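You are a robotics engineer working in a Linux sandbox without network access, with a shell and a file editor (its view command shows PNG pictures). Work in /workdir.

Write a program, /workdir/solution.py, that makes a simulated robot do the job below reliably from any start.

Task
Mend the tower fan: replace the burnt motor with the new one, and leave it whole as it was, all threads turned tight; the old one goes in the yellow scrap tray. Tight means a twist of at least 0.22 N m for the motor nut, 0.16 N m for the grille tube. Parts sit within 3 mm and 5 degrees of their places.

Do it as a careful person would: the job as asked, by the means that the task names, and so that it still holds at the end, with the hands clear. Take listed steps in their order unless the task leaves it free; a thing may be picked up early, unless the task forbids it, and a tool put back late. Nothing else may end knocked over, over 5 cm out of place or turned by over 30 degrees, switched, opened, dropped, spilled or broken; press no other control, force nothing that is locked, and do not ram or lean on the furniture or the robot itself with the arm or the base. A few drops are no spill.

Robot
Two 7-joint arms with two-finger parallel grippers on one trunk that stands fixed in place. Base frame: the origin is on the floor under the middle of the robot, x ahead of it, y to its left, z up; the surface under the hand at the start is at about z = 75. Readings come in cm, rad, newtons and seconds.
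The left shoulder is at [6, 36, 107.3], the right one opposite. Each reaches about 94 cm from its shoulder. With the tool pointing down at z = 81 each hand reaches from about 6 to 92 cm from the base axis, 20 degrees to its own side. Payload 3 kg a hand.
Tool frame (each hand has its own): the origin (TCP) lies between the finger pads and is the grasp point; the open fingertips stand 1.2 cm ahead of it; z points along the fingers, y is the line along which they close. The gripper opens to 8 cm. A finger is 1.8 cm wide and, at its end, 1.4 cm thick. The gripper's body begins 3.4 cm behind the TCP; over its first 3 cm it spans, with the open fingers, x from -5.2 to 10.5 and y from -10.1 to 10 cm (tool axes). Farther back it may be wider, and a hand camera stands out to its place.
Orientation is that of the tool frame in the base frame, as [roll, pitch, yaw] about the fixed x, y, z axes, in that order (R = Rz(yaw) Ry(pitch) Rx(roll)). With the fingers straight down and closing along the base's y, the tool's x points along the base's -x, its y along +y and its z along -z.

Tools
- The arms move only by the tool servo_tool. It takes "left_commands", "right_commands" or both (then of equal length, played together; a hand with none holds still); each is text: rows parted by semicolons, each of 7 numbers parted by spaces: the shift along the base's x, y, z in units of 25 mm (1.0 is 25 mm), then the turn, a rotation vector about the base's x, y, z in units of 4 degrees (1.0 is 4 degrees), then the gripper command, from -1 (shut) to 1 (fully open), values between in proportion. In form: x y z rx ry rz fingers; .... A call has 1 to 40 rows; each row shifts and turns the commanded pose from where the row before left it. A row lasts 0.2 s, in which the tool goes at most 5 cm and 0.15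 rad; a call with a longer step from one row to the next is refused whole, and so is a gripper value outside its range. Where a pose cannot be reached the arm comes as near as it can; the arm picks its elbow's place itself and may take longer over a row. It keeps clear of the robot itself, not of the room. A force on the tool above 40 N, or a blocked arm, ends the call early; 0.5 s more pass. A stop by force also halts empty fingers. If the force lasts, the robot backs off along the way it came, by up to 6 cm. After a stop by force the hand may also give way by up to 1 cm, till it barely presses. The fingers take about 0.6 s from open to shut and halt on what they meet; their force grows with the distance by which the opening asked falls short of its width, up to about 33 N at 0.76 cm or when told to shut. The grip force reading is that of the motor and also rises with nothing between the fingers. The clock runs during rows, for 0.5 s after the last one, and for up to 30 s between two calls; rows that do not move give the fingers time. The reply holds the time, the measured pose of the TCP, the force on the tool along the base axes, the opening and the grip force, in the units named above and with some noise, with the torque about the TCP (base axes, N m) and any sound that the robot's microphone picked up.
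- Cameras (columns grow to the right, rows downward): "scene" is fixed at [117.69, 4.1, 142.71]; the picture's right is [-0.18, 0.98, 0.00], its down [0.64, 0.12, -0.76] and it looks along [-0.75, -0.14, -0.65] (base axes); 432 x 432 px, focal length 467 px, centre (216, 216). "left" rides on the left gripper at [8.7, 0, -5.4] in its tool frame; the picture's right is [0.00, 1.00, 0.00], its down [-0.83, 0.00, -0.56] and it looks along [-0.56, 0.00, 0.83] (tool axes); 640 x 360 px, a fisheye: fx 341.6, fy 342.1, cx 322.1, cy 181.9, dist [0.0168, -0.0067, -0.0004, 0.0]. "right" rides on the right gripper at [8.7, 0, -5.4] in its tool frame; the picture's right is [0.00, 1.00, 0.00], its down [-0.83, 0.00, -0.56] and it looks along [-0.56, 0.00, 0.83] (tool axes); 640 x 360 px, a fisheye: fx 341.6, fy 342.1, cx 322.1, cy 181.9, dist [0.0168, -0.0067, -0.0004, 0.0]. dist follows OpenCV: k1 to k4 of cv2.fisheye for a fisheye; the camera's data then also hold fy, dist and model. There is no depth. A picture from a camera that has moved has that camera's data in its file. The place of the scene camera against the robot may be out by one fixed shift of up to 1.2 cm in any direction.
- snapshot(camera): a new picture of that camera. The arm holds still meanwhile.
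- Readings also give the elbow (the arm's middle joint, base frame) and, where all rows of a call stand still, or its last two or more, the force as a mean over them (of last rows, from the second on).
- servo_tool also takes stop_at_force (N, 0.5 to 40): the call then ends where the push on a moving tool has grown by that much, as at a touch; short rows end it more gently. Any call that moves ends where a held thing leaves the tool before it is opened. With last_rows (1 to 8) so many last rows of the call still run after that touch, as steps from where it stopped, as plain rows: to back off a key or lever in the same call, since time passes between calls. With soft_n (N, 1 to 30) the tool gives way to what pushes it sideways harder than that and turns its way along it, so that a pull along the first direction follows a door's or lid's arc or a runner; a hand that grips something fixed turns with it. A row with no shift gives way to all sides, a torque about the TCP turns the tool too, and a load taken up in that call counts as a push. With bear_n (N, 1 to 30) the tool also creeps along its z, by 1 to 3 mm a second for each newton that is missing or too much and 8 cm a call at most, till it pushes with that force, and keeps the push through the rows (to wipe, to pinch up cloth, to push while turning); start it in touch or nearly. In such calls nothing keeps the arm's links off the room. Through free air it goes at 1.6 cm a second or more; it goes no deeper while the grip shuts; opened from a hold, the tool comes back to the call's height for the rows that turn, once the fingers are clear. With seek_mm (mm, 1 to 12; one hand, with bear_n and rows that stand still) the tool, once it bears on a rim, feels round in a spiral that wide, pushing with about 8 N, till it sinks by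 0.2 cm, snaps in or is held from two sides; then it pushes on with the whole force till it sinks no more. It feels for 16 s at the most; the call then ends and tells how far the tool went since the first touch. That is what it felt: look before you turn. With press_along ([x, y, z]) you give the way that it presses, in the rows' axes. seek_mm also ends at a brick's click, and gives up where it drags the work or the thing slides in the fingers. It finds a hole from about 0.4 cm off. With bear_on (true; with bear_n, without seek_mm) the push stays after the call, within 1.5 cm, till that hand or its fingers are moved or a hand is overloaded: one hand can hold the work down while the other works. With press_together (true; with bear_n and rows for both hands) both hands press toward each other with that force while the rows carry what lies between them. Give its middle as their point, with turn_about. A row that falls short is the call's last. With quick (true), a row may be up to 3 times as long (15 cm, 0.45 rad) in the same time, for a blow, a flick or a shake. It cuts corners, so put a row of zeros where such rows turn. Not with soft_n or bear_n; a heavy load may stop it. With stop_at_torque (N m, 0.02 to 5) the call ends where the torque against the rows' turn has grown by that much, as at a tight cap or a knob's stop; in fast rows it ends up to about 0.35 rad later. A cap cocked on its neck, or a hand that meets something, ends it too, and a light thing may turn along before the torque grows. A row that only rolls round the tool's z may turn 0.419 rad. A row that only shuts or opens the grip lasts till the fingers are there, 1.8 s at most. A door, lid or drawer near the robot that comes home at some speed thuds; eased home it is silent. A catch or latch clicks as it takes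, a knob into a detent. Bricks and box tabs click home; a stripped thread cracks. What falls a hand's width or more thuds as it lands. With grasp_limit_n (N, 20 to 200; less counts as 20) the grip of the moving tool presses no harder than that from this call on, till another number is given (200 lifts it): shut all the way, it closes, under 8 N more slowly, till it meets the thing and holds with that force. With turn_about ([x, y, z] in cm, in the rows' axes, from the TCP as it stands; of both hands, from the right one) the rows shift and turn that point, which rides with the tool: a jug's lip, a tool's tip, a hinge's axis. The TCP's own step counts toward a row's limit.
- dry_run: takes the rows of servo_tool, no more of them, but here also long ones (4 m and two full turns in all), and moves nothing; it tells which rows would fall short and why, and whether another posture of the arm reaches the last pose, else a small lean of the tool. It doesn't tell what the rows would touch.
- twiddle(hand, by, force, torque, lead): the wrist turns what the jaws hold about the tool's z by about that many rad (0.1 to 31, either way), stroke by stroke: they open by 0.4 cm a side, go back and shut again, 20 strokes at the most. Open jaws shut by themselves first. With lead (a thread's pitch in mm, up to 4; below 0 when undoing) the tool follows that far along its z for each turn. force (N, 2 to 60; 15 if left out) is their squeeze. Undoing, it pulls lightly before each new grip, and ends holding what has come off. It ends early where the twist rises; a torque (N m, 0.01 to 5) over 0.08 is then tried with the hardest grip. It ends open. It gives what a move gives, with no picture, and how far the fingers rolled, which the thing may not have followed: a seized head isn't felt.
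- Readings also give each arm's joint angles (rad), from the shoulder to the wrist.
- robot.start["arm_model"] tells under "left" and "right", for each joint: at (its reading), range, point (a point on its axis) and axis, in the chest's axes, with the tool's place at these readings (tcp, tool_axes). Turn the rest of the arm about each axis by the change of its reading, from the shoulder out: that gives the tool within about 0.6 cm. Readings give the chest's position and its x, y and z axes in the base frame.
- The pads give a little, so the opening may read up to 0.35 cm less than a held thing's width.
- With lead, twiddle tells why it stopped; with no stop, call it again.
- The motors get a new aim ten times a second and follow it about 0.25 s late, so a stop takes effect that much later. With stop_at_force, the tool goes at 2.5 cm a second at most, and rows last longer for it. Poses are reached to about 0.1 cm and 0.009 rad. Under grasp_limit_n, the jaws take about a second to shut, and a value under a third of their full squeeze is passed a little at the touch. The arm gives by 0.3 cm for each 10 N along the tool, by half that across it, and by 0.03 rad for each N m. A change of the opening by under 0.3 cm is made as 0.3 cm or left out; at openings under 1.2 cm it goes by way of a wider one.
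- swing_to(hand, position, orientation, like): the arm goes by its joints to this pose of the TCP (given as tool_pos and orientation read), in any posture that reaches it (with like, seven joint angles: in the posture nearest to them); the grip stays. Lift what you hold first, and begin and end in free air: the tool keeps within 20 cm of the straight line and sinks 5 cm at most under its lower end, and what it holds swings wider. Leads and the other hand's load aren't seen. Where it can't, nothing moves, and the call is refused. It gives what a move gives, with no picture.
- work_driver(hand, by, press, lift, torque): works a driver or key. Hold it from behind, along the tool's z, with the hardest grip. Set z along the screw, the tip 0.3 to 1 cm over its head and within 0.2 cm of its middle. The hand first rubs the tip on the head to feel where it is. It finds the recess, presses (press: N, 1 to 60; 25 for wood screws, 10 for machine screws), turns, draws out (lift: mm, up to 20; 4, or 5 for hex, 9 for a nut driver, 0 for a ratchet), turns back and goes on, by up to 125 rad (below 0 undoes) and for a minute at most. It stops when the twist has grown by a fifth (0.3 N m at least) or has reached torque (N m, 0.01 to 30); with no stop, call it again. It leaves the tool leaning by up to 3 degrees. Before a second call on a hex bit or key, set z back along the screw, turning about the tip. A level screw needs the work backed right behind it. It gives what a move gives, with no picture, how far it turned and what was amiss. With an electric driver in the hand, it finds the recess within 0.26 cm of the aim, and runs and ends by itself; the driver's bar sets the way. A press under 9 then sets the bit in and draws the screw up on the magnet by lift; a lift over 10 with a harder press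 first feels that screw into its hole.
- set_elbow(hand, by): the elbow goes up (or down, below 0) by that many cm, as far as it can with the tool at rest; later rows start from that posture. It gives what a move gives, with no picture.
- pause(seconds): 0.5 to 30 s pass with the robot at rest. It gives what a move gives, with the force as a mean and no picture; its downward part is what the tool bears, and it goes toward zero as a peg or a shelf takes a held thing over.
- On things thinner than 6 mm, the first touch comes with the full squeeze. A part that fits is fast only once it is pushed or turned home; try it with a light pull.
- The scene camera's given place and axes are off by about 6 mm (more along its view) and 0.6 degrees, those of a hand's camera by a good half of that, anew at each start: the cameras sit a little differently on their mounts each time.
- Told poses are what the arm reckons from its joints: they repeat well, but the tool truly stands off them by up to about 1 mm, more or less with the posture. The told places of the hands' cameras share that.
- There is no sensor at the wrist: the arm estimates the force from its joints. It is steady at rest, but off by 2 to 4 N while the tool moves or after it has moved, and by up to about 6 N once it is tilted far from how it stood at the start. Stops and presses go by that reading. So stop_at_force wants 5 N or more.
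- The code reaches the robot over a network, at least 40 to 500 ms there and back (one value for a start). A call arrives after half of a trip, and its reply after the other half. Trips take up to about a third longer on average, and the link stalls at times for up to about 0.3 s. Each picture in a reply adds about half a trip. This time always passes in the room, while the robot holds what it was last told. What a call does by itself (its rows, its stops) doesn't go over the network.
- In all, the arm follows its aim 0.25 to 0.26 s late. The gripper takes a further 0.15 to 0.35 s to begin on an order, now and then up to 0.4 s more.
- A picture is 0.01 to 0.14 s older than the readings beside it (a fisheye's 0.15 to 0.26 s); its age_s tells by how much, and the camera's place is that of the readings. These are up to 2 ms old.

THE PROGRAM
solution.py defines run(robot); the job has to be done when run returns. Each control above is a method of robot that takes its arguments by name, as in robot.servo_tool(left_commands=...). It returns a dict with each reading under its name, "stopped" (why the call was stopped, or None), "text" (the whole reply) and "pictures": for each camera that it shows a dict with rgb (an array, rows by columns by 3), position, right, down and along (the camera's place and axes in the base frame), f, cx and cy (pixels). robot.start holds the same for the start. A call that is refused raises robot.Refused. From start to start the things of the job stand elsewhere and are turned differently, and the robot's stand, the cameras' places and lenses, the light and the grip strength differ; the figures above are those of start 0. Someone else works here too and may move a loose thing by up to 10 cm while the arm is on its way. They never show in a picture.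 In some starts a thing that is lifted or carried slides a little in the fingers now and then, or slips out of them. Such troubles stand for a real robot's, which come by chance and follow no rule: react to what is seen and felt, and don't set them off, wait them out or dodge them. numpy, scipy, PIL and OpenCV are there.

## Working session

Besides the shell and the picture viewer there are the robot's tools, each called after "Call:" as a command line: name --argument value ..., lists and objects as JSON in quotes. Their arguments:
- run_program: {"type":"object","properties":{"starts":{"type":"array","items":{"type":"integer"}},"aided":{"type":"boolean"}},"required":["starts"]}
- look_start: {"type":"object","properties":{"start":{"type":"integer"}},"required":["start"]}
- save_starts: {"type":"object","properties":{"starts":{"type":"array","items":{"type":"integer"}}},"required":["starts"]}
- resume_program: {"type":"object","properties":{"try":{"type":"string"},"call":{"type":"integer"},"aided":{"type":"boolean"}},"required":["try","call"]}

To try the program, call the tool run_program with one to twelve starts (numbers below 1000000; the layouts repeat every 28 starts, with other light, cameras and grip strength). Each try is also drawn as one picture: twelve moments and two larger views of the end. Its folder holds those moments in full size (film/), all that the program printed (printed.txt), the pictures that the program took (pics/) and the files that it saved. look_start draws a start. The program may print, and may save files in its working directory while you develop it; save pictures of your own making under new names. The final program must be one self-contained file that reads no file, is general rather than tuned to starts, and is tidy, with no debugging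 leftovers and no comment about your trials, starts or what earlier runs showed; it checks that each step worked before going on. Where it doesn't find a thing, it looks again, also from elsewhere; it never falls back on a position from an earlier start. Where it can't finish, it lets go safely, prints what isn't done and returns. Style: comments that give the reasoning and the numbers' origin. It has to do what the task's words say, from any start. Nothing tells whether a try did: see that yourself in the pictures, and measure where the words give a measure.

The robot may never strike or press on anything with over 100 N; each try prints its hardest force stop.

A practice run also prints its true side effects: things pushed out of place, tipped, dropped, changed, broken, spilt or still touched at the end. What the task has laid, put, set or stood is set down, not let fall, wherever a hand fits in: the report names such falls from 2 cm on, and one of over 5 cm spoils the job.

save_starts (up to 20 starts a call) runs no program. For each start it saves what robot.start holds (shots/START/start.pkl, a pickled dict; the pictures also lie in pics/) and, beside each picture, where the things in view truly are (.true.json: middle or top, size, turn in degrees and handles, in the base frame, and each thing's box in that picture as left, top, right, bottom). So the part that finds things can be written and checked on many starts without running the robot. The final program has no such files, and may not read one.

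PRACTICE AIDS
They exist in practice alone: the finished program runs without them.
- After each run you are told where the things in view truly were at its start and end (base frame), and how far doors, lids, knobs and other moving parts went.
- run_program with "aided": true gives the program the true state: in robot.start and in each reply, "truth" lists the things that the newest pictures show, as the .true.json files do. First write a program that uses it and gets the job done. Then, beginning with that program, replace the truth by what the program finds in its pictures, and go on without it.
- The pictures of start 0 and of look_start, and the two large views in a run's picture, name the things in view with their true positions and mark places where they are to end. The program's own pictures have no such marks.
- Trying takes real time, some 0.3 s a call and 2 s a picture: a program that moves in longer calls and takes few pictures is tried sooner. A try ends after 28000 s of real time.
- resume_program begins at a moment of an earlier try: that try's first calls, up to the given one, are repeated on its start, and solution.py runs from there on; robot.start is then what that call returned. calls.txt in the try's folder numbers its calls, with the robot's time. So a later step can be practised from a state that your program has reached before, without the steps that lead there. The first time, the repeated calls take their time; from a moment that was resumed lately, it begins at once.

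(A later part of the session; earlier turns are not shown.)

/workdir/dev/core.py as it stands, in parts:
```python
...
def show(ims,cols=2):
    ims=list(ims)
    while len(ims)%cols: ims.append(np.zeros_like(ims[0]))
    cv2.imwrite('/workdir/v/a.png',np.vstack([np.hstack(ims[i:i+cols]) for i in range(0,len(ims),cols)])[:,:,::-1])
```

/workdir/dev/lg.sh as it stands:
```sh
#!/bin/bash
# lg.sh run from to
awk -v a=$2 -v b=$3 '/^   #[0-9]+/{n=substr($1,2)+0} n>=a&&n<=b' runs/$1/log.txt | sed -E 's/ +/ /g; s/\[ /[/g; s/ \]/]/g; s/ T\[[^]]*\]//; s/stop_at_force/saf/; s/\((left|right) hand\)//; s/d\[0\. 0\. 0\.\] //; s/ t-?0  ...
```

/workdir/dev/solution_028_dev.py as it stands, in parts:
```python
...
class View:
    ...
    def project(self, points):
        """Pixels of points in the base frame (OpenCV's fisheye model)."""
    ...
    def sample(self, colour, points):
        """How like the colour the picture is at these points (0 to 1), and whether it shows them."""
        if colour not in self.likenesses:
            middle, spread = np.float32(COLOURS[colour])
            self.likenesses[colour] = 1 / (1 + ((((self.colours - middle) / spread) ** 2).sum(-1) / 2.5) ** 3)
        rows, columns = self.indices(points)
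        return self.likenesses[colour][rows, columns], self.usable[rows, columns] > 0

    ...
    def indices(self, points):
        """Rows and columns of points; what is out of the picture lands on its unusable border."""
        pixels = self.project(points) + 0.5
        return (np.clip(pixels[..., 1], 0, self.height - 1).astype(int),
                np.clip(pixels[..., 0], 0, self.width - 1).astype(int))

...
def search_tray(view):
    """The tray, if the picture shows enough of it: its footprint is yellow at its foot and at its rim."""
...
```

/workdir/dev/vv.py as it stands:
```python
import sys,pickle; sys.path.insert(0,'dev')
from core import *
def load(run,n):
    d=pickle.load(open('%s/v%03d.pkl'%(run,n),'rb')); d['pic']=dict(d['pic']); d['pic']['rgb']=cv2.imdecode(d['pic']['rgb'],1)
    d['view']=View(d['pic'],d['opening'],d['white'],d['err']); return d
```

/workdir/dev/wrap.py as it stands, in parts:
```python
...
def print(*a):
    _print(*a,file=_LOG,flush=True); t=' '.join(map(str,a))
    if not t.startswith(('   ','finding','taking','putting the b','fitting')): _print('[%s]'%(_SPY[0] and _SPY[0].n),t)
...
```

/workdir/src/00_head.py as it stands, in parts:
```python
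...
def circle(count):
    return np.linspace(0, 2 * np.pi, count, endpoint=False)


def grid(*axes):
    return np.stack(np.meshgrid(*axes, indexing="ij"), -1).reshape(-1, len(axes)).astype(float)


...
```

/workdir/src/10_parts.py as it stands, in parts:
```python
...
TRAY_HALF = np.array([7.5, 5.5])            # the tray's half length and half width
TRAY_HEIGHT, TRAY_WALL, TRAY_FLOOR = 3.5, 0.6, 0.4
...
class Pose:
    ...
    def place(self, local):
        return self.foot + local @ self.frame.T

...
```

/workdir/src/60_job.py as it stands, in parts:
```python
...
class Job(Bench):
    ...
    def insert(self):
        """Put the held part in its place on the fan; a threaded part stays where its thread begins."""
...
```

Call:
run_program --starts '[56,71,78,82,76,79,58,61,62,64,67,68]'

```text
start 56: the program ran to its end; ended at 331 s after 165 calls; force stops 0; side effects: none; picture: runs/029_start56/film.png
truly, at the start (base frame, cm): tower fan base middle [74.4, -12.4, 77.0], turned 161.0 degrees; new motor middle [50.3, 11.0, 77.4], turned 161.0 degrees; blower drum middle [74.4, -12.4, 86.5], turned 161.0 degrees; grille tube middle [74.4, -12.4, 84.2], turned 161.0 degrees; top cap middle [74.4, -12.4, 91.5], turned 161.0 degrees; yellow scrap tray top [45.3, -7.2, 75.4], turned -153.0 degrees; tower fan leaflet middle [61.6, -33.7, 88.3], turned 174.0 degrees; yellow scrap tray middle [45.3, -7.2, 76.7], turned -153.0 degrees
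truly, at the end (base frame, cm): tower fan base middle [74.5, -12.4, 77.0], turned 164.0 degrees; new motor middle [50.3, 11.0, 77.4], turned 161.0 degrees; motor sleeve middle [56.2, 4.0, 75.8], turned 138.0 degrees; blower drum middle [40.2, 6.1, 80.1], turned -165.0 degrees; motor nut middle [61.3, -12.5, 76.6], turned 24.0 degrees; grille tube middle [70.0, 3.9, 81.6], turned 11.0 degrees; top cap middle [70.0, 3.9, 88.9], turned 12.0 degrees; burnt motor middle [66.4, -5.2, 76.2], turned 28.0 degrees; yellow scrap tray top [45.3, -7.2, 75.4], turned -153.0 degrees; tower fan leaflet middle [61.6, -33.7, 88.3], turned 174.0 degrees; yellow scrap tray middle [45.3, -7.2, 76.7], turned -153.0 degrees
[147] again: it slipped out of the fingers
[164] Not done: putting the burnt motor in the tray, and all that follows it (the burnt motor is nowhere to be seen).
[165] REAL 556 s, cpu 21 s, calls 165, pics 36

start 71: the program ran to its end; ended at 687 s after 340 calls; force stops 0; side effects: none; picture: runs/029_start71/film.png
truly, at the start (base frame, cm): tower fan base middle [75.0, -14.1, 77.0], turned -120.0 degrees; new motor middle [59.6, -3.0, 77.4], turned -131.0 degrees; blower drum middle [75.0, -14.1, 86.5], turned -120.0 degrees; grille tube middle [75.0, -14.1, 84.2], turned -120.0 degrees; top cap middle [75.0, -14.1, 91.5], turned -120.0 degrees; yellow scrap tray top [46.5, -12.4, 75.4], turned -163.0 degrees; yellow scrap tray middle [46.5, -12.4, 76.7], turned -163.0 degrees; tower fan leaflet middle [73.2, -40.3, 88.3], turned 178.0 degrees
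truly, at the end (base frame, cm): tower fan base middle [75.1, -13.9, 77.0], turned -127.0 degrees; new motor middle [75.2, -13.9, 80.0], turned 171.0 degrees; blower drum middle [75.1, -13.9, 86.5], turned -119.0 degrees; grille tube middle [75.1, -13.9, 84.2], turned 51.0 degrees; top cap middle [75.1, -13.9, 91.5], turned 39.0 degrees; burnt motor middle [46.4, -12.1, 77.8], turned -40.0 degrees; yellow scrap tray top [46.5, -12.4, 75.4], turned -163.0 degrees; yellow scrap tray middle [46.5, -12.4, 76.7], turned -163.0 degrees
[138] again: the motor sleeve was not where it was expected
[143] again: the motor sleeve was not where it was expected
[204] again: the motor nut was not where it was expected
[339] The fan is mended.
[340] REAL 1145 s, cpu 15 s, calls 340, pics 65

start 78: the program ran to its end; ended at 688 s after 343 calls; force stops 0; side effects: none; picture: runs/029_start78/film.png
truly, at the start (base frame, cm): tower fan base middle [77.8, -13.0, 77.0], turned -123.0 degrees; new motor middle [46.0, 6.7, 77.4], turned -112.0 degrees; blower drum middle [77.8, -13.0, 86.5], turned -123.0 degrees; grille tube middle [77.8, -13.0, 84.2], turned -123.0 degrees; top cap middle [77.8, -13.0, 91.5], turned -123.0 degrees; yellow scrap tray top [60.2, 2.2, 75.4], turned -117.0 degrees; tower fan leaflet middle [72.9, -41.1, 88.3], turned 178.0 degrees; yellow scrap tray middle [60.2, 2.2, 76.7], turned -117.0 degrees
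truly, at the end (base frame, cm): tower fan base middle [78.0, -12.7, 77.0], turned -134.0 degrees; new motor middle [78.0, -12.6, 80.0], turned -153.0 degrees; blower drum middle [78.0, -12.7, 86.5], turned -127.0 degrees; grille tube middle [78.0, -12.7, 84.2], turned 3.0 degrees; top cap middle [78.0, -12.7, 91.5], turned -46.0 degrees; burnt motor middle [60.2, 2.2, 77.8], turned -150.0 degrees; yellow scrap tray top [60.2, 2.2, 75.4], turned -117.0 degrees
[342] The fan is mended.
[343] REAL 1231 s, cpu 18 s, calls 343, pics 62

start 82: the program ran to its end; ended at 640 s after 363 calls; force stops 0; side effects: none; picture: runs/029_start82/film.png
truly, at the start (base frame, cm): tower fan base middle [73.2, 24.9, 77.0], turned -33.0 degrees; new motor middle [84.0, 16.2, 77.4], turned 167.0 degrees; blower drum middle [73.2, 24.9, 86.5], turned -33.0 degrees; grille tube middle [73.2, 24.9, 84.2], turned -33.0 degrees; top cap middle [73.2, 24.9, 91.5], turned -33.0 degrees; yellow scrap tray top [76.8, -1.5, 75.4], turned -114.0 degrees
truly, at the end (base frame, cm): tower fan base middle [74.0, 25.6, 77.0], turned -26.0 degrees; blower drum middle [73.9, 25.6, 86.5], turned -24.0 degrees; grille tube middle [74.0, 25.6, 84.2], turned 92.0 degrees; top cap middle [74.0, 25.6, 91.5], turned 38.0 degrees; burnt motor middle [75.1, -0.6, 77.8], turned -39.0 degrees; yellow scrap tray top [76.8, -1.5, 75.4], turned -114.0 degrees
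[362] The fan is mended.
[363] REAL 1184 s, cpu 14 s, calls 363, pics 67

start 76: the program ran to its end; ended at 863 s after 374 calls; force stops 0; side effects: none; picture: runs/029_start76/film.png
truly, at the start (base frame, cm): tower fan base middle [82.5, 29.3, 77.0], turned -5.0 degrees; new motor middle [75.5, 14.1, 77.4], turned -64.0 degrees; blower drum middle [82.5, 29.3, 86.5], turned -5.0 degrees; grille tube middle [82.5, 29.3, 84.2], turned -5.0 degrees; top cap middle [82.5, 29.3, 91.5], turned -5.0 degrees; yellow scrap tray top [81.6, -4.1, 75.4], turned -101.0 degrees; yellow scrap tray middle [81.6, -4.1, 76.7], turned -101.0 degrees
truly, at the end (base frame, cm): tower fan base middle [83.1, 29.8, 77.0], turned -31.0 degrees; blower drum middle [83.0, 29.8, 86.5], turned -24.0 degrees; grille tube middle [83.1, 29.8, 84.2], turned 153.0 degrees; top cap middle [83.1, 29.8, 91.5], turned 74.0 degrees; burnt motor middle [80.2, -4.0, 77.8], turned -14.0 degrees; yellow scrap tray top [81.6, -4.1, 75.4], turned -101.0 degrees
[373] The fan is mended.
[374] REAL 1368 s, cpu 15 s, calls 374, pics 64

start 79: the program ran to its end; ended at 788 s after 400 calls; force stops 1, the hardest at 40 N; side effects: none; picture: runs/029_start79/film.png
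truly, at the start (base frame, cm): tower fan base middle [76.4, 15.3, 77.0], turned -30.0 degrees; new motor middle [88.9, 8.4, 77.4], turned -36.0 degrees; blower drum middle [76.4, 15.3, 86.5], turned -30.0 degrees; grille tube middle [76.4, 15.3, 84.2], turned -30.0 degrees; top cap middle [76.4, 15.3, 91.5], turned -30.0 degrees; yellow scrap tray top [82.8, -8.6, 75.4], turned -82.0 degrees; yellow scrap tray middle [82.8, -8.6, 76.7], turned -82.0 degrees
truly, at the end (base frame, cm): tower fan base middle [77.6, 16.1, 77.0], turned -32.0 degrees; blower drum middle [77.6, 16.1, 86.5], turned -23.0 degrees; grille tube middle [77.6, 16.1, 84.2], turned 95.0 degrees; top cap middle [77.6, 16.1, 91.5], turned 79.0 degrees; burnt motor middle [82.7, -9.1, 77.8], turned -40.0 degrees; yellow scrap tray top [82.8, -8.6, 75.4], turned -82.0 degrees
[320] again: the blower drum slid in the fingers
[399] The fan is mended.
[400] REAL 1249 s, cpu 20 s, calls 400, pics 76

start 58: the program ran to its end; ended at 668 s after 358 calls; force stops 0; side effects: none; picture: runs/029_start58/film.png
truly, at the start (base frame, cm): tower fan base middle [73.9, 12.1, 77.0], turned -81.0 degrees; new motor middle [64.0, 0.3, 77.4], turned 99.0 degrees; blower drum middle [73.9, 12.1, 86.5], turned -81.0 degrees; grille tube middle [73.9, 12.1, 84.2], turned -81.0 degrees; top cap middle [73.9, 12.1, 91.5], turned -81.0 degrees; yellow scrap tray top [80.3, -10.0, 75.4], turned -64.0 degrees
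truly, at the end (base frame, cm): tower fan base middle [74.8, 12.7, 77.0], turned -99.0 degrees; blower drum middle [74.8, 12.7, 86.5], turned -88.0 degrees; grille tube middle [74.8, 12.7, 84.2], turned 50.0 degrees; top cap middle [74.8, 12.7, 91.5], turned 53.0 degrees; burnt motor middle [79.3, -11.3, 77.8], turned -128.0 degrees; yellow scrap tray top [80.3, -10.0, 75.4], turned -64.0 degrees
[357] The fan is mended.
[358] REAL 1222 s, cpu 14 s, calls 358, pics 68

start 61: the program ran to its end; ended at 650 s after 355 calls; force stops 0; side effects: none; picture: runs/029_start61/film.png
truly, at the start (base frame, cm): tower fan base middle [77.6, 14.5, 77.0], turned -130.0 degrees; new motor middle [68.7, 3.0, 77.4], turned 144.0 degrees; blower drum middle [77.6, 14.5, 86.5], turned -130.0 degrees; grille tube middle [77.6, 14.5, 84.2], turned -130.0 degrees; top cap middle [77.6, 14.5, 91.5], turned -130.0 degrees; yellow scrap tray top [78.2, -18.7, 75.4], turned 116.0 degrees; yellow scrap tray middle [78.2, -18.7, 76.7], turned 116.0 degrees
truly, at the end (base frame, cm): tower fan base middle [78.2, 13.7, 77.0], turned -138.0 degrees; blower drum middle [78.2, 13.7, 86.5], turned -129.0 degrees; grille tube middle [78.2, 13.7, 84.2], turned 33.0 degrees; top cap middle [78.2, 13.7, 91.5], turned -1.0 degrees; burnt motor middle [78.0, -19.0, 77.8], turned 179.0 degrees; yellow scrap tray top [78.2, -18.7, 75.4], turned 116.0 degrees
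[354] The fan is mended.
[355] REAL 1166 s, cpu 15 s, calls 355, pics 67

start 62: the program ran to its end; ended at 660 s after 352 calls; force stops 0; side effects: none; picture: runs/029_start62/film.png
truly, at the start (base frame, cm): tower fan base middle [75.0, 11.3, 77.0], turned -54.0 degrees; new motor middle [61.0, -18.0, 77.4], turned -4.0 degrees; blower drum middle [75.0, 11.3, 86.5], turned -54.0 degrees; grille tube middle [75.0, 11.3, 84.2], turned -54.0 degrees; top cap middle [75.0, 11.3, 91.5], turned -54.0 degrees; yellow scrap tray top [73.8, -11.4, 75.4], turned 49.0 degrees; yellow scrap tray middle [73.8, -11.4, 76.7], turned 49.0 degrees
truly, at the end (base frame, cm): tower fan base middle [74.9, 10.9, 77.0], turned -57.0 degrees; blower drum middle [74.9, 10.9, 86.5], turned -55.0 degrees; grille tube middle [74.9, 10.9, 84.2], turned 108.0 degrees; top cap middle [74.9, 10.9, 91.5], turned 87.0 degrees; burnt motor middle [73.8, -11.3, 77.8], turned -57.0 degrees; yellow scrap tray top [73.8, -11.4, 75.4], turned 49.0 degrees
[351] The fan is mended.
[352] REAL 1082 s, cpu 14 s, calls 352, pics 67

start 64: the program did not end by itself; ended at 978 s after 815 calls; force stops 0; side effects: tf burnt is still touched; picture: runs/029_start64/film.png
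truly, at the start (base frame, cm): tower fan base middle [79.2, 10.0, 77.0], turned -129.0 degrees; new motor middle [62.0, -7.7, 77.4], turned -3.0 degrees; blower drum middle [79.2, 10.0, 86.5], turned -129.0 degrees; grille tube middle [79.2, 10.0, 84.2], turned -129.0 degrees; top cap middle [79.2, 10.0, 91.5], turned -129.0 degrees; yellow scrap tray top [82.2, -25.3, 75.4], turned -81.0 degrees
truly, at the end (base frame, cm): tower fan base middle [79.1, 9.9, 77.0], turned -127.0 degrees; new motor middle [62.0, -7.7, 77.4], turned -3.0 degrees; blower drum middle [78.2, 26.1, 80.1], turned -117.0 degrees; motor nut middle [68.1, 3.9, 76.6], turned 78.0 degrees; grille tube middle [64.2, 18.2, 81.6], turned 43.0 degrees; top cap middle [64.2, 18.2, 88.9], turned 46.0 degrees; burnt motor middle [82.1, -25.3, 82.5], turned -172.0 degrees; yellow scrap tray top [82.2, -25.3, 75.4], turned -81.0 degrees; yellow scrap tray middle [82.2, -25.3, 76.7], turned -81.0 degrees; tower fan leaflet middle [104.6, 5.7, 88.3], turned -84.0 degrees

start 67: the program ran to its end; ended at 891 s after 438 calls; force stops 0; side effects: none; picture: runs/029_start67/film.png
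truly, at the start (base frame, cm): tower fan base middle [72.9, 6.4, 77.0], turned -121.0 degrees; new motor middle [60.0, -0.1, 77.4], turned 125.0 degrees; blower drum middle [72.9, 6.4, 86.5], turned -121.0 degrees; grille tube middle [72.9, 6.4, 84.2], turned -121.0 degrees; top cap middle [72.9, 6.4, 91.5], turned -121.0 degrees; yellow scrap tray top [68.3, -12.5, 75.4], turned -102.0 degrees; yellow scrap tray middle [68.3, -12.5, 76.7], turned -102.0 degrees
truly, at the end (base frame, cm): tower fan base middle [73.5, 6.6, 77.0], turned -145.0 degrees; blower drum middle [73.5, 6.6, 86.5], turned -135.0 degrees; grille tube middle [73.5, 6.6, 84.2], turned 1.0 degrees; top cap middle [73.5, 6.6, 91.5], turned 84.0 degrees; burnt motor middle [66.8, -12.1, 77.8], turned -103.0 degrees; yellow scrap tray top [68.3, -12.5, 75.4], turned -102.0 degrees
[391] again: the grille tube does not get tight
[437] The fan is mended.
[438] REAL 1423 s, cpu 14 s, calls 438, pics 62

start 68: the program ran to its end; ended at 666 s after 345 calls; force stops 0; side effects: none; picture: runs/029_start68/film.png
truly, at the start (base frame, cm): tower fan base middle [74.6, 8.4, 77.0], turned -57.0 degrees; new motor middle [64.9, 13.6, 77.4], turned -34.0 degrees; blower drum middle [74.6, 8.4, 86.5], turned -57.0 degrees; grille tube middle [74.6, 8.4, 84.2], turned -57.0 degrees; top cap middle [74.6, 8.4, 91.5], turned -57.0 degrees; yellow scrap tray top [54.7, -5.3, 75.4], turned -142.0 degrees; yellow scrap tray middle [54.7, -5.3, 76.7], turned -142.0 degrees
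truly, at the end (base frame, cm): tower fan base middle [74.6, 8.0, 77.0], turned -71.0 degrees; blower drum middle [74.5, 8.0, 86.5], turned 10.0 degrees; grille tube middle [74.6, 8.0, 84.2], turned 92.0 degrees; top cap middle [74.6, 8.0, 91.5], turned 50.0 degrees; burnt motor middle [54.8, -5.5, 77.8], turned -72.0 degrees; yellow scrap tray top [54.7, -5.3, 75.4], turned -142.0 degrees
[344] The fan is mended.
[345] REAL 1177 s, cpu 14 s, calls 345, pics 60
```

View /workdir/runs/029_start56/film.png

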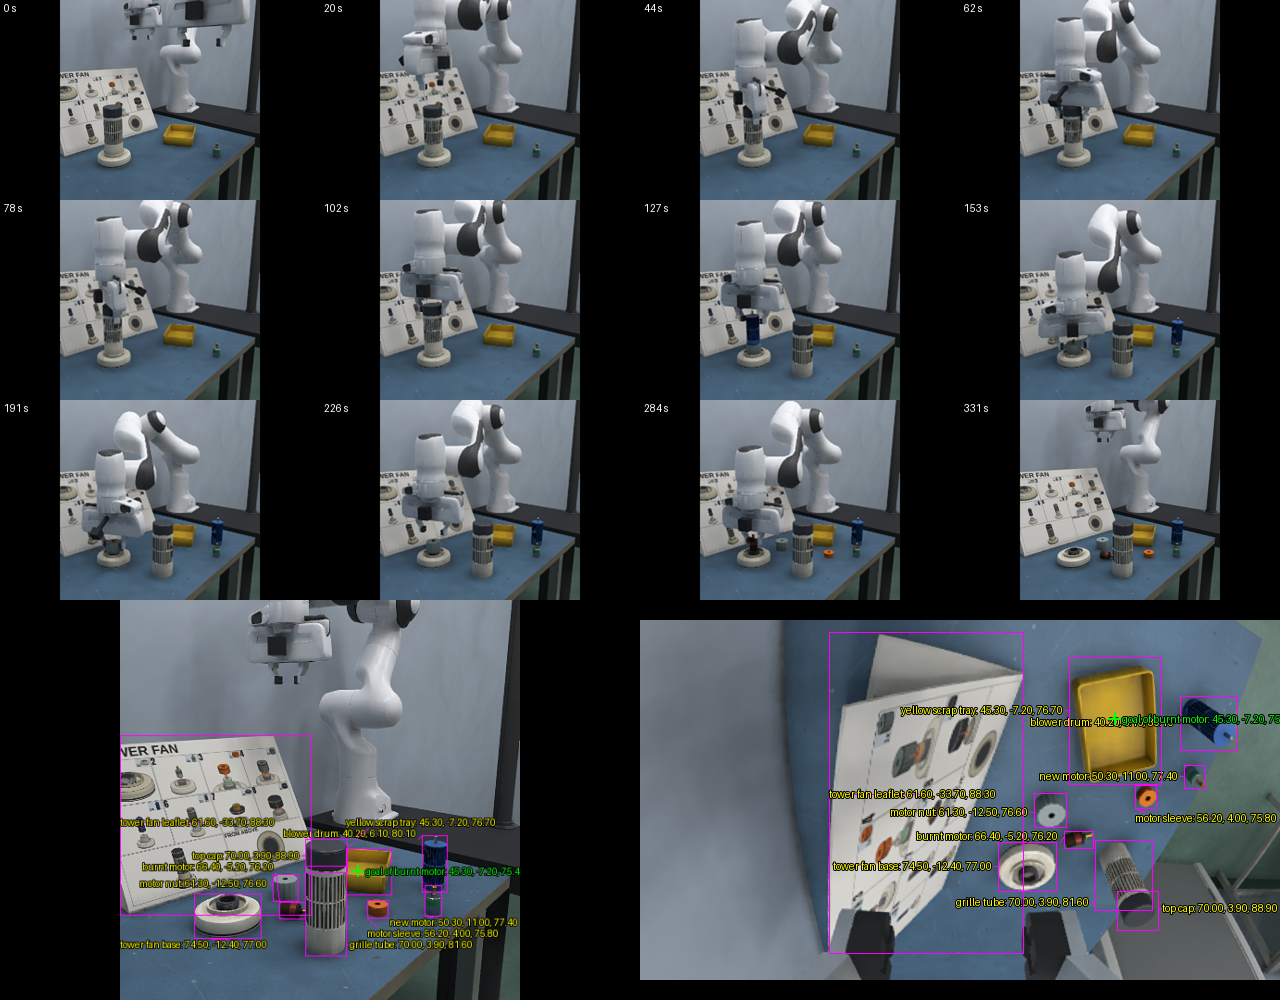

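```bash
cd /workdir && dev/lg.sh 029_start56 130 170 220; echo; dev/lg.sh 029_start64 135 175 220; cat runs/029_start56/printed.txt | head -30
```

```text
 #130 260s(2) r n8 d[0. 0. 6.] -> [74.38 -12.25 88.54] y19.1 l0.1 F[0.9 -0.4 1.1] w3.20 
 #131 look 
 held motor sleeve slide 0.00 best other e0.18 c0.83 nominal 
 #132 265s(6) r n21 d[-18.36 16.25 -10.21] t-25 -> [56.1 3.97 78.32] y-6.4 l0.1 F[0.4 -1.2 1.6] w3.20 
 #133 look 
 held motor sleeve slide 0.00 best other e0.26 c0.90 nominal 
 #134 266s(1) r n3 d[0. 0. -0.89] -> [56.13 3.97 77.5] y-6.4 l0.1 F[-0.3 0.4 2.7] w3.20 saf=8 
 #135 269s(3) r n14 d[0. 0. -1.47] -> [56.15 4.01 76.7] y-6.4 l0.1 F[0.4 -0.3 2.] w3.20 saf=5 stopped in row 9 : FORCE
 #136 270s(2) r n1 -> [56.15 4.01 76.7] y-6.4 l0.1 F[0.3 -0.1 1.7] w5.10 
 #137 272s(1) r n5 d[0. 0. 2.96] -> [56.07 4.01 79.64] y-6.4 l-0.2 F[0.2 -0.3 -0.2] w5.10 
 #138 look 
 sight motor sleeve [56.17 4. 75.] e1.00 c0.94 
putting the burnt motor in the tray
 #139 273s(1) r n1 -> [56.07 4.01 79.63] y-6.4 l-0.2 F[0.5 -0.4 -0.2] w4.22 
 #140 276s(3) r n14 d[18.39 -16.36 5.77] t25 -> [74.46 -12.31 85.41] y19.1 l0.2 F[0.2 -0.4 0.5] w4.22 
 #141 look 
 sight base [74.47 -12.32 75.] e0.95 c0.98 
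 sight burnt motor [74.45 -12.3 77.63] e1.00 c0.85 
 #142 278s(1) r n3 d[-0.01 0.01 -0.01] -> [74.45 -12.31 85.43] y19.1 l0.2 F[0.3 -0.3 0.6] w4.22 
 #143 280s(2) r n11 d[0. 0.01 -4.9] -> [74.46 -12.32 80.5] y19.1 l-0.1 F[0.2 -0.2 1.6] w4.22 saf=8 
 #144 282s(1) r n1 -> [74.46 -12.31 80.51] y19.1 l-0.1 F[0.3 -0.1 1.2] w2.35 
 #145 284s(3) r n7 d[0. 0. 1.6] -> [74.45 -12.32 82.1] y19.1 l-0.1 F[0. -0.3 -0.7] w2.35 saf=15 
 #146 look 
 held burnt motor slide 0.00 best other e0.50 c0.87 nominal 
 #147 286s(3) r n20 d[-28.7 5.07 0.88] t77 -> [65.88 -10.76 84.04] y41.9 l-0.4 F[0.9 -0.3 0.6] w0.00 stopped in row 7 : the held thing left the tool
again: it slipped out of the fingers
 #148 287s(1) r n1 -> [65.9 -10.76 84.01] y41.9 l-0.4 F[1.8 -1.3 1.3] w0.00 
 #149 288s(1) r n1 -> [65.9 -10.76 84.] y41.9 l-0.4 F[1.7 -1.2 1.4] w4.11 
 #150 290s(1) r n4 d[0. 0. -1.2] -> [65.92 -10.79 82.86] y41.9 l-0.4 F[0.2 0.3 1.9] w4.11 
 #151 293s(3) r n14 d[-9.23 -3.85 23.14] t-19 -> [56.63 -14.65 105.97] y23.1 l0.0 F[-0.1 1.7 1.5] w4.11 
 #152 look 
 sight base [74.59 -12.45 75.] e0.99 c0.88 
 #153 300s(6) r n18 d[5.59 2.35 0.03] t90 -> [62.31 -12.31 106.01] y112.4 l-0.0 F[-0.2 -0.6 1.8] w4.11 
 #154 look 
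 sight base [74.51 -12.45 75.] e1.00 c0.99 
 #155 309s(6) r n34 d[-0.09 0.01 -0.01] t-180 -> [62.27 -12.35 105.97] y-67.3 l0.1 F[0.6 0.2 0.9] w4.11 
 #156 look 
 sight base [74.61 -12.43 75.] e1.00 c0.92 
 #157 314s(4) r n17 d[16.08 -1.35 0.03] t84 -> [78.37 -13.67 105.96] y17.2 l-0.0 F[-0.4 -0.2 1.6] w4.11 
 #158 look 
 sight base [74.5 -12.27 75.] e0.99 c1.00 
 #159 318s(3) r n9 d[-9.94 16.67 0.04] t15 -> [68.46 3.05 106.03] y32.3 l0.0 F[1.7 -1.3 0.4] w4.11 
 #160 look 
 sight base [74.36 -12.34 75.] e1.00 c0.97 
 #161 322s(2) r n9 d[-20.96 -1.46 -0.03] t10 -> [47.46 1.55 106.01] y42.2 l0.1 F[0.8 0.6 1.3] w4.11 
 #162 look 
 sight base [74.46 -12.58 75.] e0.98 c0.88 
 #163 326s(3) r n9 d[-11.87 -17.84 -0.01] t-9 -> [35.58 -16.31 106.02] y33.7 l-0.1 F[1.8 0.3 -0.4] w4.11 
 #164 look 
 sight base [74.78 -12.63 75.] e1.00 c0.96 
Not done: putting the burnt motor in the tray, and all that follows it (the burnt motor is nowhere to be seen).
 #165 331s(3) r n9 d[6.42 -13.57 8.29] t-24 -> [42.02 -29.81 114.31] y9.5 l-0.3 F[-0.3 1.9 0.6] w4.11 
REAL 556 s, cpu 21 s, calls 165, pics 36

 #135 271s(2) l n3 d[0. 0. -0.92] -> [68.06 34. 77.26] y-2.2 l-0.3 F[1.3 -0.3 0.5] w3.13 saf=8 
 #136 274s(3) l n13 d[0. 0. -1.32] -> [68.08 34.01 76.86] y-2.2 l-0.2 F[1.3 0.1 0.2] w3.13 saf=5 stopped in row 8 : FORCE
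 #137 275s(2) l n1 -> [68.08 34.01 76.86] y-2.2 l-0.2 F[1.4 0.2 0.] w5.05 
 #138 277s(1) l n5 d[0. 0. 2.8] -> [68. 34.05 79.68] y-2.2 l-0.2 F[1.8 -1.4 -0.1] w5.05 
 #139 look 
 sight motor sleeve [68.05 33.99 75.] e1.00 c0.91 
putting the burnt motor in the tray
 #140 278s(1) l n1 -> [68. 34.04 79.67] y-2.2 l-0.2 F[1.8 -1.4 -0.1] w4.15 
 #141 282s(3) l n15 d[10.95 -24.18 5.73] t-18 -> [78.95 9.83 85.35] y-19.3 l-0.1 F[1.3 -0.2 -0.5] w4.15 
 #142 look 
 sight base [78.92 9.88 75.] e0.99 c0.90 
 sight burnt motor [78.92 9.88 77.6] e0.99 c0.91 
 #143 284s(1) l n3 d[-0.03 0.05 0.05] -> [78.95 9.88 85.37] y-19.8 l0.4 F[1.8 -0.7 0.1] w4.15 
 #144 287s(2) l n11 d[-0.03 0. -4.87] -> [78.94 9.89 80.51] y-19.8 l0.4 F[1.8 -1.3 1.] w4.15 saf=8 
 #145 288s(1) l n1 -> [78.94 9.88 80.52] y-19.9 l0.4 F[2. -0.3 0.4] w2.33 
 #146 290s(4) l n7 d[0. 0. 1.6] -> [78.94 9.87 82.15] y-19.9 l0.4 F[1.8 -0.8 -0.6] w2.33 saf=15 
 #147 look 
 held burnt motor slide 0.00 best other e0.57 c0.50 nominal 
 #148 295s(6) l n16 d[-8.92 -13.88 -2.63] t3 -> [69.99 -4.03 79.49] y-16.9 l0.3 F[1.1 -1. 0.3] w2.33 
 #149 look 
 held burnt motor slide 0.00 best other e0.41 c0.29 nominal 
 #150 297s(2) l n3 d[0. 0. -0.87] -> [69.97 -4.02 78.63] y-16.9 l0.3 F[0.7 -0.7 -0.7] w2.33 saf=8 
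 #151 299s(4) l n13 d[0. 0. -1.41] -> [70.03 -4.07 77.93] y-16.9 l0.3 F[0.6 -0.5 0.5] w2.33 saf=5 stopped in row 10 : FORCE
 #152 301s(1) l n1 -> [70.03 -4.07 77.93] y-16.9 l0.3 F[0.5 -0.7 0.3] w4.15 
 #153 303s(2) l n7 d[0. 0. 4.87] -> [70.03 -4.01 82.78] y-16.9 l0.3 F[0.6 -0.3 -1.7] w4.15 
 #154 309s(5) l n25 d[-28.04 33.9 31.51] t7 -> [42.03 29.86 114.22] y-9.9 l0.0 F[-0.3 0.1 0.] w4.15 
 #155 318s(8) r n40 d[27.98 25.86 -19.57] t197 -> [70.11 -4.12 94.6] y-153.3 l0.1 F[-0.6 0.2 -1.7] w8.00 
 #156 318s(1) r n1 -> [70.11 -4.12 94.62] y-153.3 l0.1 F[-0.6 0.2 -1.7] w8.00 
 #157 look TRAY [82.41 -25.18 75.]
 #158 324s(4) r n21 d[-0.06 0.25 -7.92] t-90 -> [70.1 -3.83 86.73] y116.7 l-0.4 F[0.4 0.1 -1.8] w8.00 
 #159 look 
 #160 329s(4) r n21 d[0.21 -0.03 7.97] t-90 -> [70.26 -3.88 94.71] y26.6 l0.0 F[-0.5 1.4 -1.7] w8.00 
 #161 look 
 #162 335s(4) r n21 d[0.07 -0.4 -8.01] t-90 -> [70.3 -4.31 86.67] y-64.1 l0.4 F[-0.4 -0.8 -0.1] w8.00 
 #163 look 
 calibrated right [0.09 0.12 0.23 -0.25 -0.26 0.01] 
 #164 337s(1) r n1 -> [70.3 -4.31 86.7] y-64.1 l0.4 F[-0.4 -0.8 -0.1] w4.19 
 #165 343s(6) r n25 d[-0.1 0.24 -3.9] t121 -> [70.25 -4.08 82.79] y56.5 l-0.1 F[0.6 0.7 -1.7] w4.19 
 #166 look 
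 sight burnt motor [70.23 -4.02 75.] e0.97 c0.87 
 #167 345s(1) r n3 d[-0.02 0.06 0.01] -> [70.27 -3.99 82.8] y56.5 l-0.1 F[-0.6 -0.2 -1.4] w4.19 
 #168 348s(3) r n11 d[-0.04 -0.04 -4.9] -> [70.24 -4. 77.88] y56.5 l-0.1 F[-0.1 1.1 0.7] w4.19 saf=8 
 #169 349s(2) r n1 -> [70.24 -3.99 77.89] y56.5 l-0.1 F[-0.1 1.1 0.7] w2.36 
 #170 352s(3) r n7 d[0. 0. 1.6] -> [70.23 -3.96 79.45] y56.5 l-0.1 F[0.7 0.2 -2.2] w2.36 saf=15 
 #171 look 
 held burnt motor slide 0.00 best other e0.65 c0.74 nominal 
 #172 354s(3) r n6 d[0. 0. 3.54] -> [70.21 -3.99 83.03] y56.5 l-0.1 F[0. -1.2 -3.9] w2.36 
 #173 look 
 held burnt motor slide 0.00 best other e0.64 c0.76 nominal 
 #174 358s(5) r n15 d[12.23 -21.19 -0.04] t-48 -> [82.42 -25.18 83.02] y8.5 l0.0 F[1.1 0.6 -1.6] w2.36 
 #175 look TRAY [82.22 -25.34 75.]
 held burnt motor slide 0.00 best other e0.63 c0.92 nominal 
[147] again: it slipped out of the fingers
[164] Not done: putting the burnt motor in the tray, and all that follows it (the burnt motor is nowhere to be seen).
[165] REAL 556 s, cpu 21 s, calls 165, pics 36
```

```bash
cd /workdir && dev/lg.sh 029_start64 175 185 220; grep -c look runs/029_start64/log.txt; cat > dev/t9.py <<'E'
import sys; sys.path.insert(0,'dev')
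from vv import *
ims=[]
for n in (175,176):
    d=load('runs/029_start64',n); v=d['view']; t=search_tray(v)
    rim = grid(np.linspace(-1, 1, 9), np.linspace(-1, 1, 7))
    rim = rim[np.abs(rim).max(1) == 1] * (TRAY_HALF - 0.7)
    rim = t.place(np.column_stack([rim, np.full(len(rim), TRAY_HEIGHT - 0.3)]))
    lk,sh=v.sample('yellow',rim); print(t.centre,lk[sh].round(1),v.colours[v.indices(rim)][sh].round(2).tolist())
    im=v.pic['rgb'].copy()
    for p,l in zip(v.project(rim),lk): cv2.circle(im,tuple(p.astype(int)),3,(255,0,0) if l<.5 else (0,255,0),-1)
    ims+= [im,np.dstack([(v.likenesses['yellow']*255).astype(np.uint8)]*3)]
show(ims)
E
python3 dev/t9.py
```

```text
 #175 look TRAY [82.22 -25.34 75.]
 held burnt motor slide 0.00 best other e0.63 c0.92 nominal 
 #176 360s(1) r n3 d[-0.16 -0.15 -0.03] t-1 -> [82.3 -25.36 83.02] y7.6 l-0.3 F[0.7 -1.2 -2.1] w2.36 
 #177 look TRAY [82.18 -25.31 75.]
 held burnt motor slide 0.00 best other e0.63 c0.92 nominal 
 #178 362s(2) r n3 d[-0.09 0.05 -0.03] -> [82.21 -25.31 82.99] y8.1 l0.0 F[-0.3 -0.5 -2.7] w2.36 
 #179 look TRAY [82.26 -25.33 75.]
 held burnt motor slide 0.00 best other e0.62 c0.93 nominal 
 #180 364s(1) r n3 d[0.09 -0.02 0.] -> [82.28 -25.33 82.99] y8.1 l0.0 F[-0.8 -0.1 -3.1] w2.36 
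 #181 look TRAY [82.26 -25.33 75.]
 held burnt motor slide 0.00 best other e0.65 c0.93 nominal 
 #182 365s(1) r n3 d[0.02 0. 0.] -> [82.28 -25.33 82.98] y7.6 l-0.3 F[-1.3 0.2 -3.6] w2.36 
 #183 look TRAY [82.17 -25.26 75.]
 held burnt motor slide 0.00 best other e0.65 c0.92 nominal 
 #184 367s(1) r n3 d[-0.07 0.07 0.01] -> [82.26 -25.2 82.96] y8.1 l0.0 F[-0.7 -0.4 -2.1] w2.36 
 #185 look TRAY [82.26 -25.29 75.]
 held burnt motor slide 0.00 best other e0.62 c0.93 nominal 
357
[ 82.22 -25.34  75.  ] [0.2 0.3 0.3 0.2 0.3 0.4 0.2 1.  1.  1.  0.  1.  1.  1.  1.  0.3 0.4 0.7 0.5 0.4 0.5 0.3] [[0.5799999833106995, -2.2300000190734863, -1.25], [0.5899999737739563, -2.0899999141693115, -1.0399999618530273], [0.5899999737739563, -2.130000114440918, -0.9300000071525574], [0.6100000143051147, -2.240000009536743, -0.9399999976158142], [0.6000000238418579, -2.180000066757202, -0.8999999761581421], [0.5899999737739563, -2.069999933242798, -0.8899999856948853], [0.6000000238418579, -2.190000057220459, -1.2400000095367432], [0.49000000953674316, -1.059999942779541, -0.36000001430511475], [0.5099999904632568, -1.409999966621399, -0.33000001311302185], [0.5, -1.2799999713897705, -0.1899999976158142], [1.2999999523162842, -0.5899999737739563, -1.0399999618530273], [0.5, -1.2699999809265137, -0.18000000715255737], [0.5, -1.440000057220459, -0.5799999833106995], [0.5, -1.6299999952316284, -0.5699999928474426], [0.5099999904632568, -1.3899999856948853, -0.699999988079071], [0.550000011920929, -2.1600000858306885, -0.9800000190734863], [0.5299999713897705, -2.190000057220459, -0.8199999928474426], [0.5299999713897705, -2.0299999713897705, -0.7200000286102295], [0.5299999713897705, -2.180000066757202, -0.5899999737739563], [0.5400000214576721, -2.240000009536743, -0.6299999952316284], [0.5299999713897705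, -2.1600000858306885, -0.6000000238418579], [0.5199999809265137, -2.2100000381469727, -1.0199999809265137]]Traceback (most recent call last):
  File "/workdir/dev/t9.py", line 5, in <module>
    d=load('runs/029_start64',n); v=d['view']; t=search_tray(v)
  File "/workdir/dev/vv.py", line 4, in load
    d=pickle.load(open('%s/v%03d.pkl'%(run,n),'rb')); d['pic']=dict(d['pic']); d['pic']['rgb']=cv2.imdecode(d['pic']['rgb'],1)
                  ~~~~^^^^^^^^^^^^^^^^^^^^^^^^^^^^^
FileNotFoundError: [Errno 2] No such file or directory: 'runs/029_start64/v176.pkl'
```

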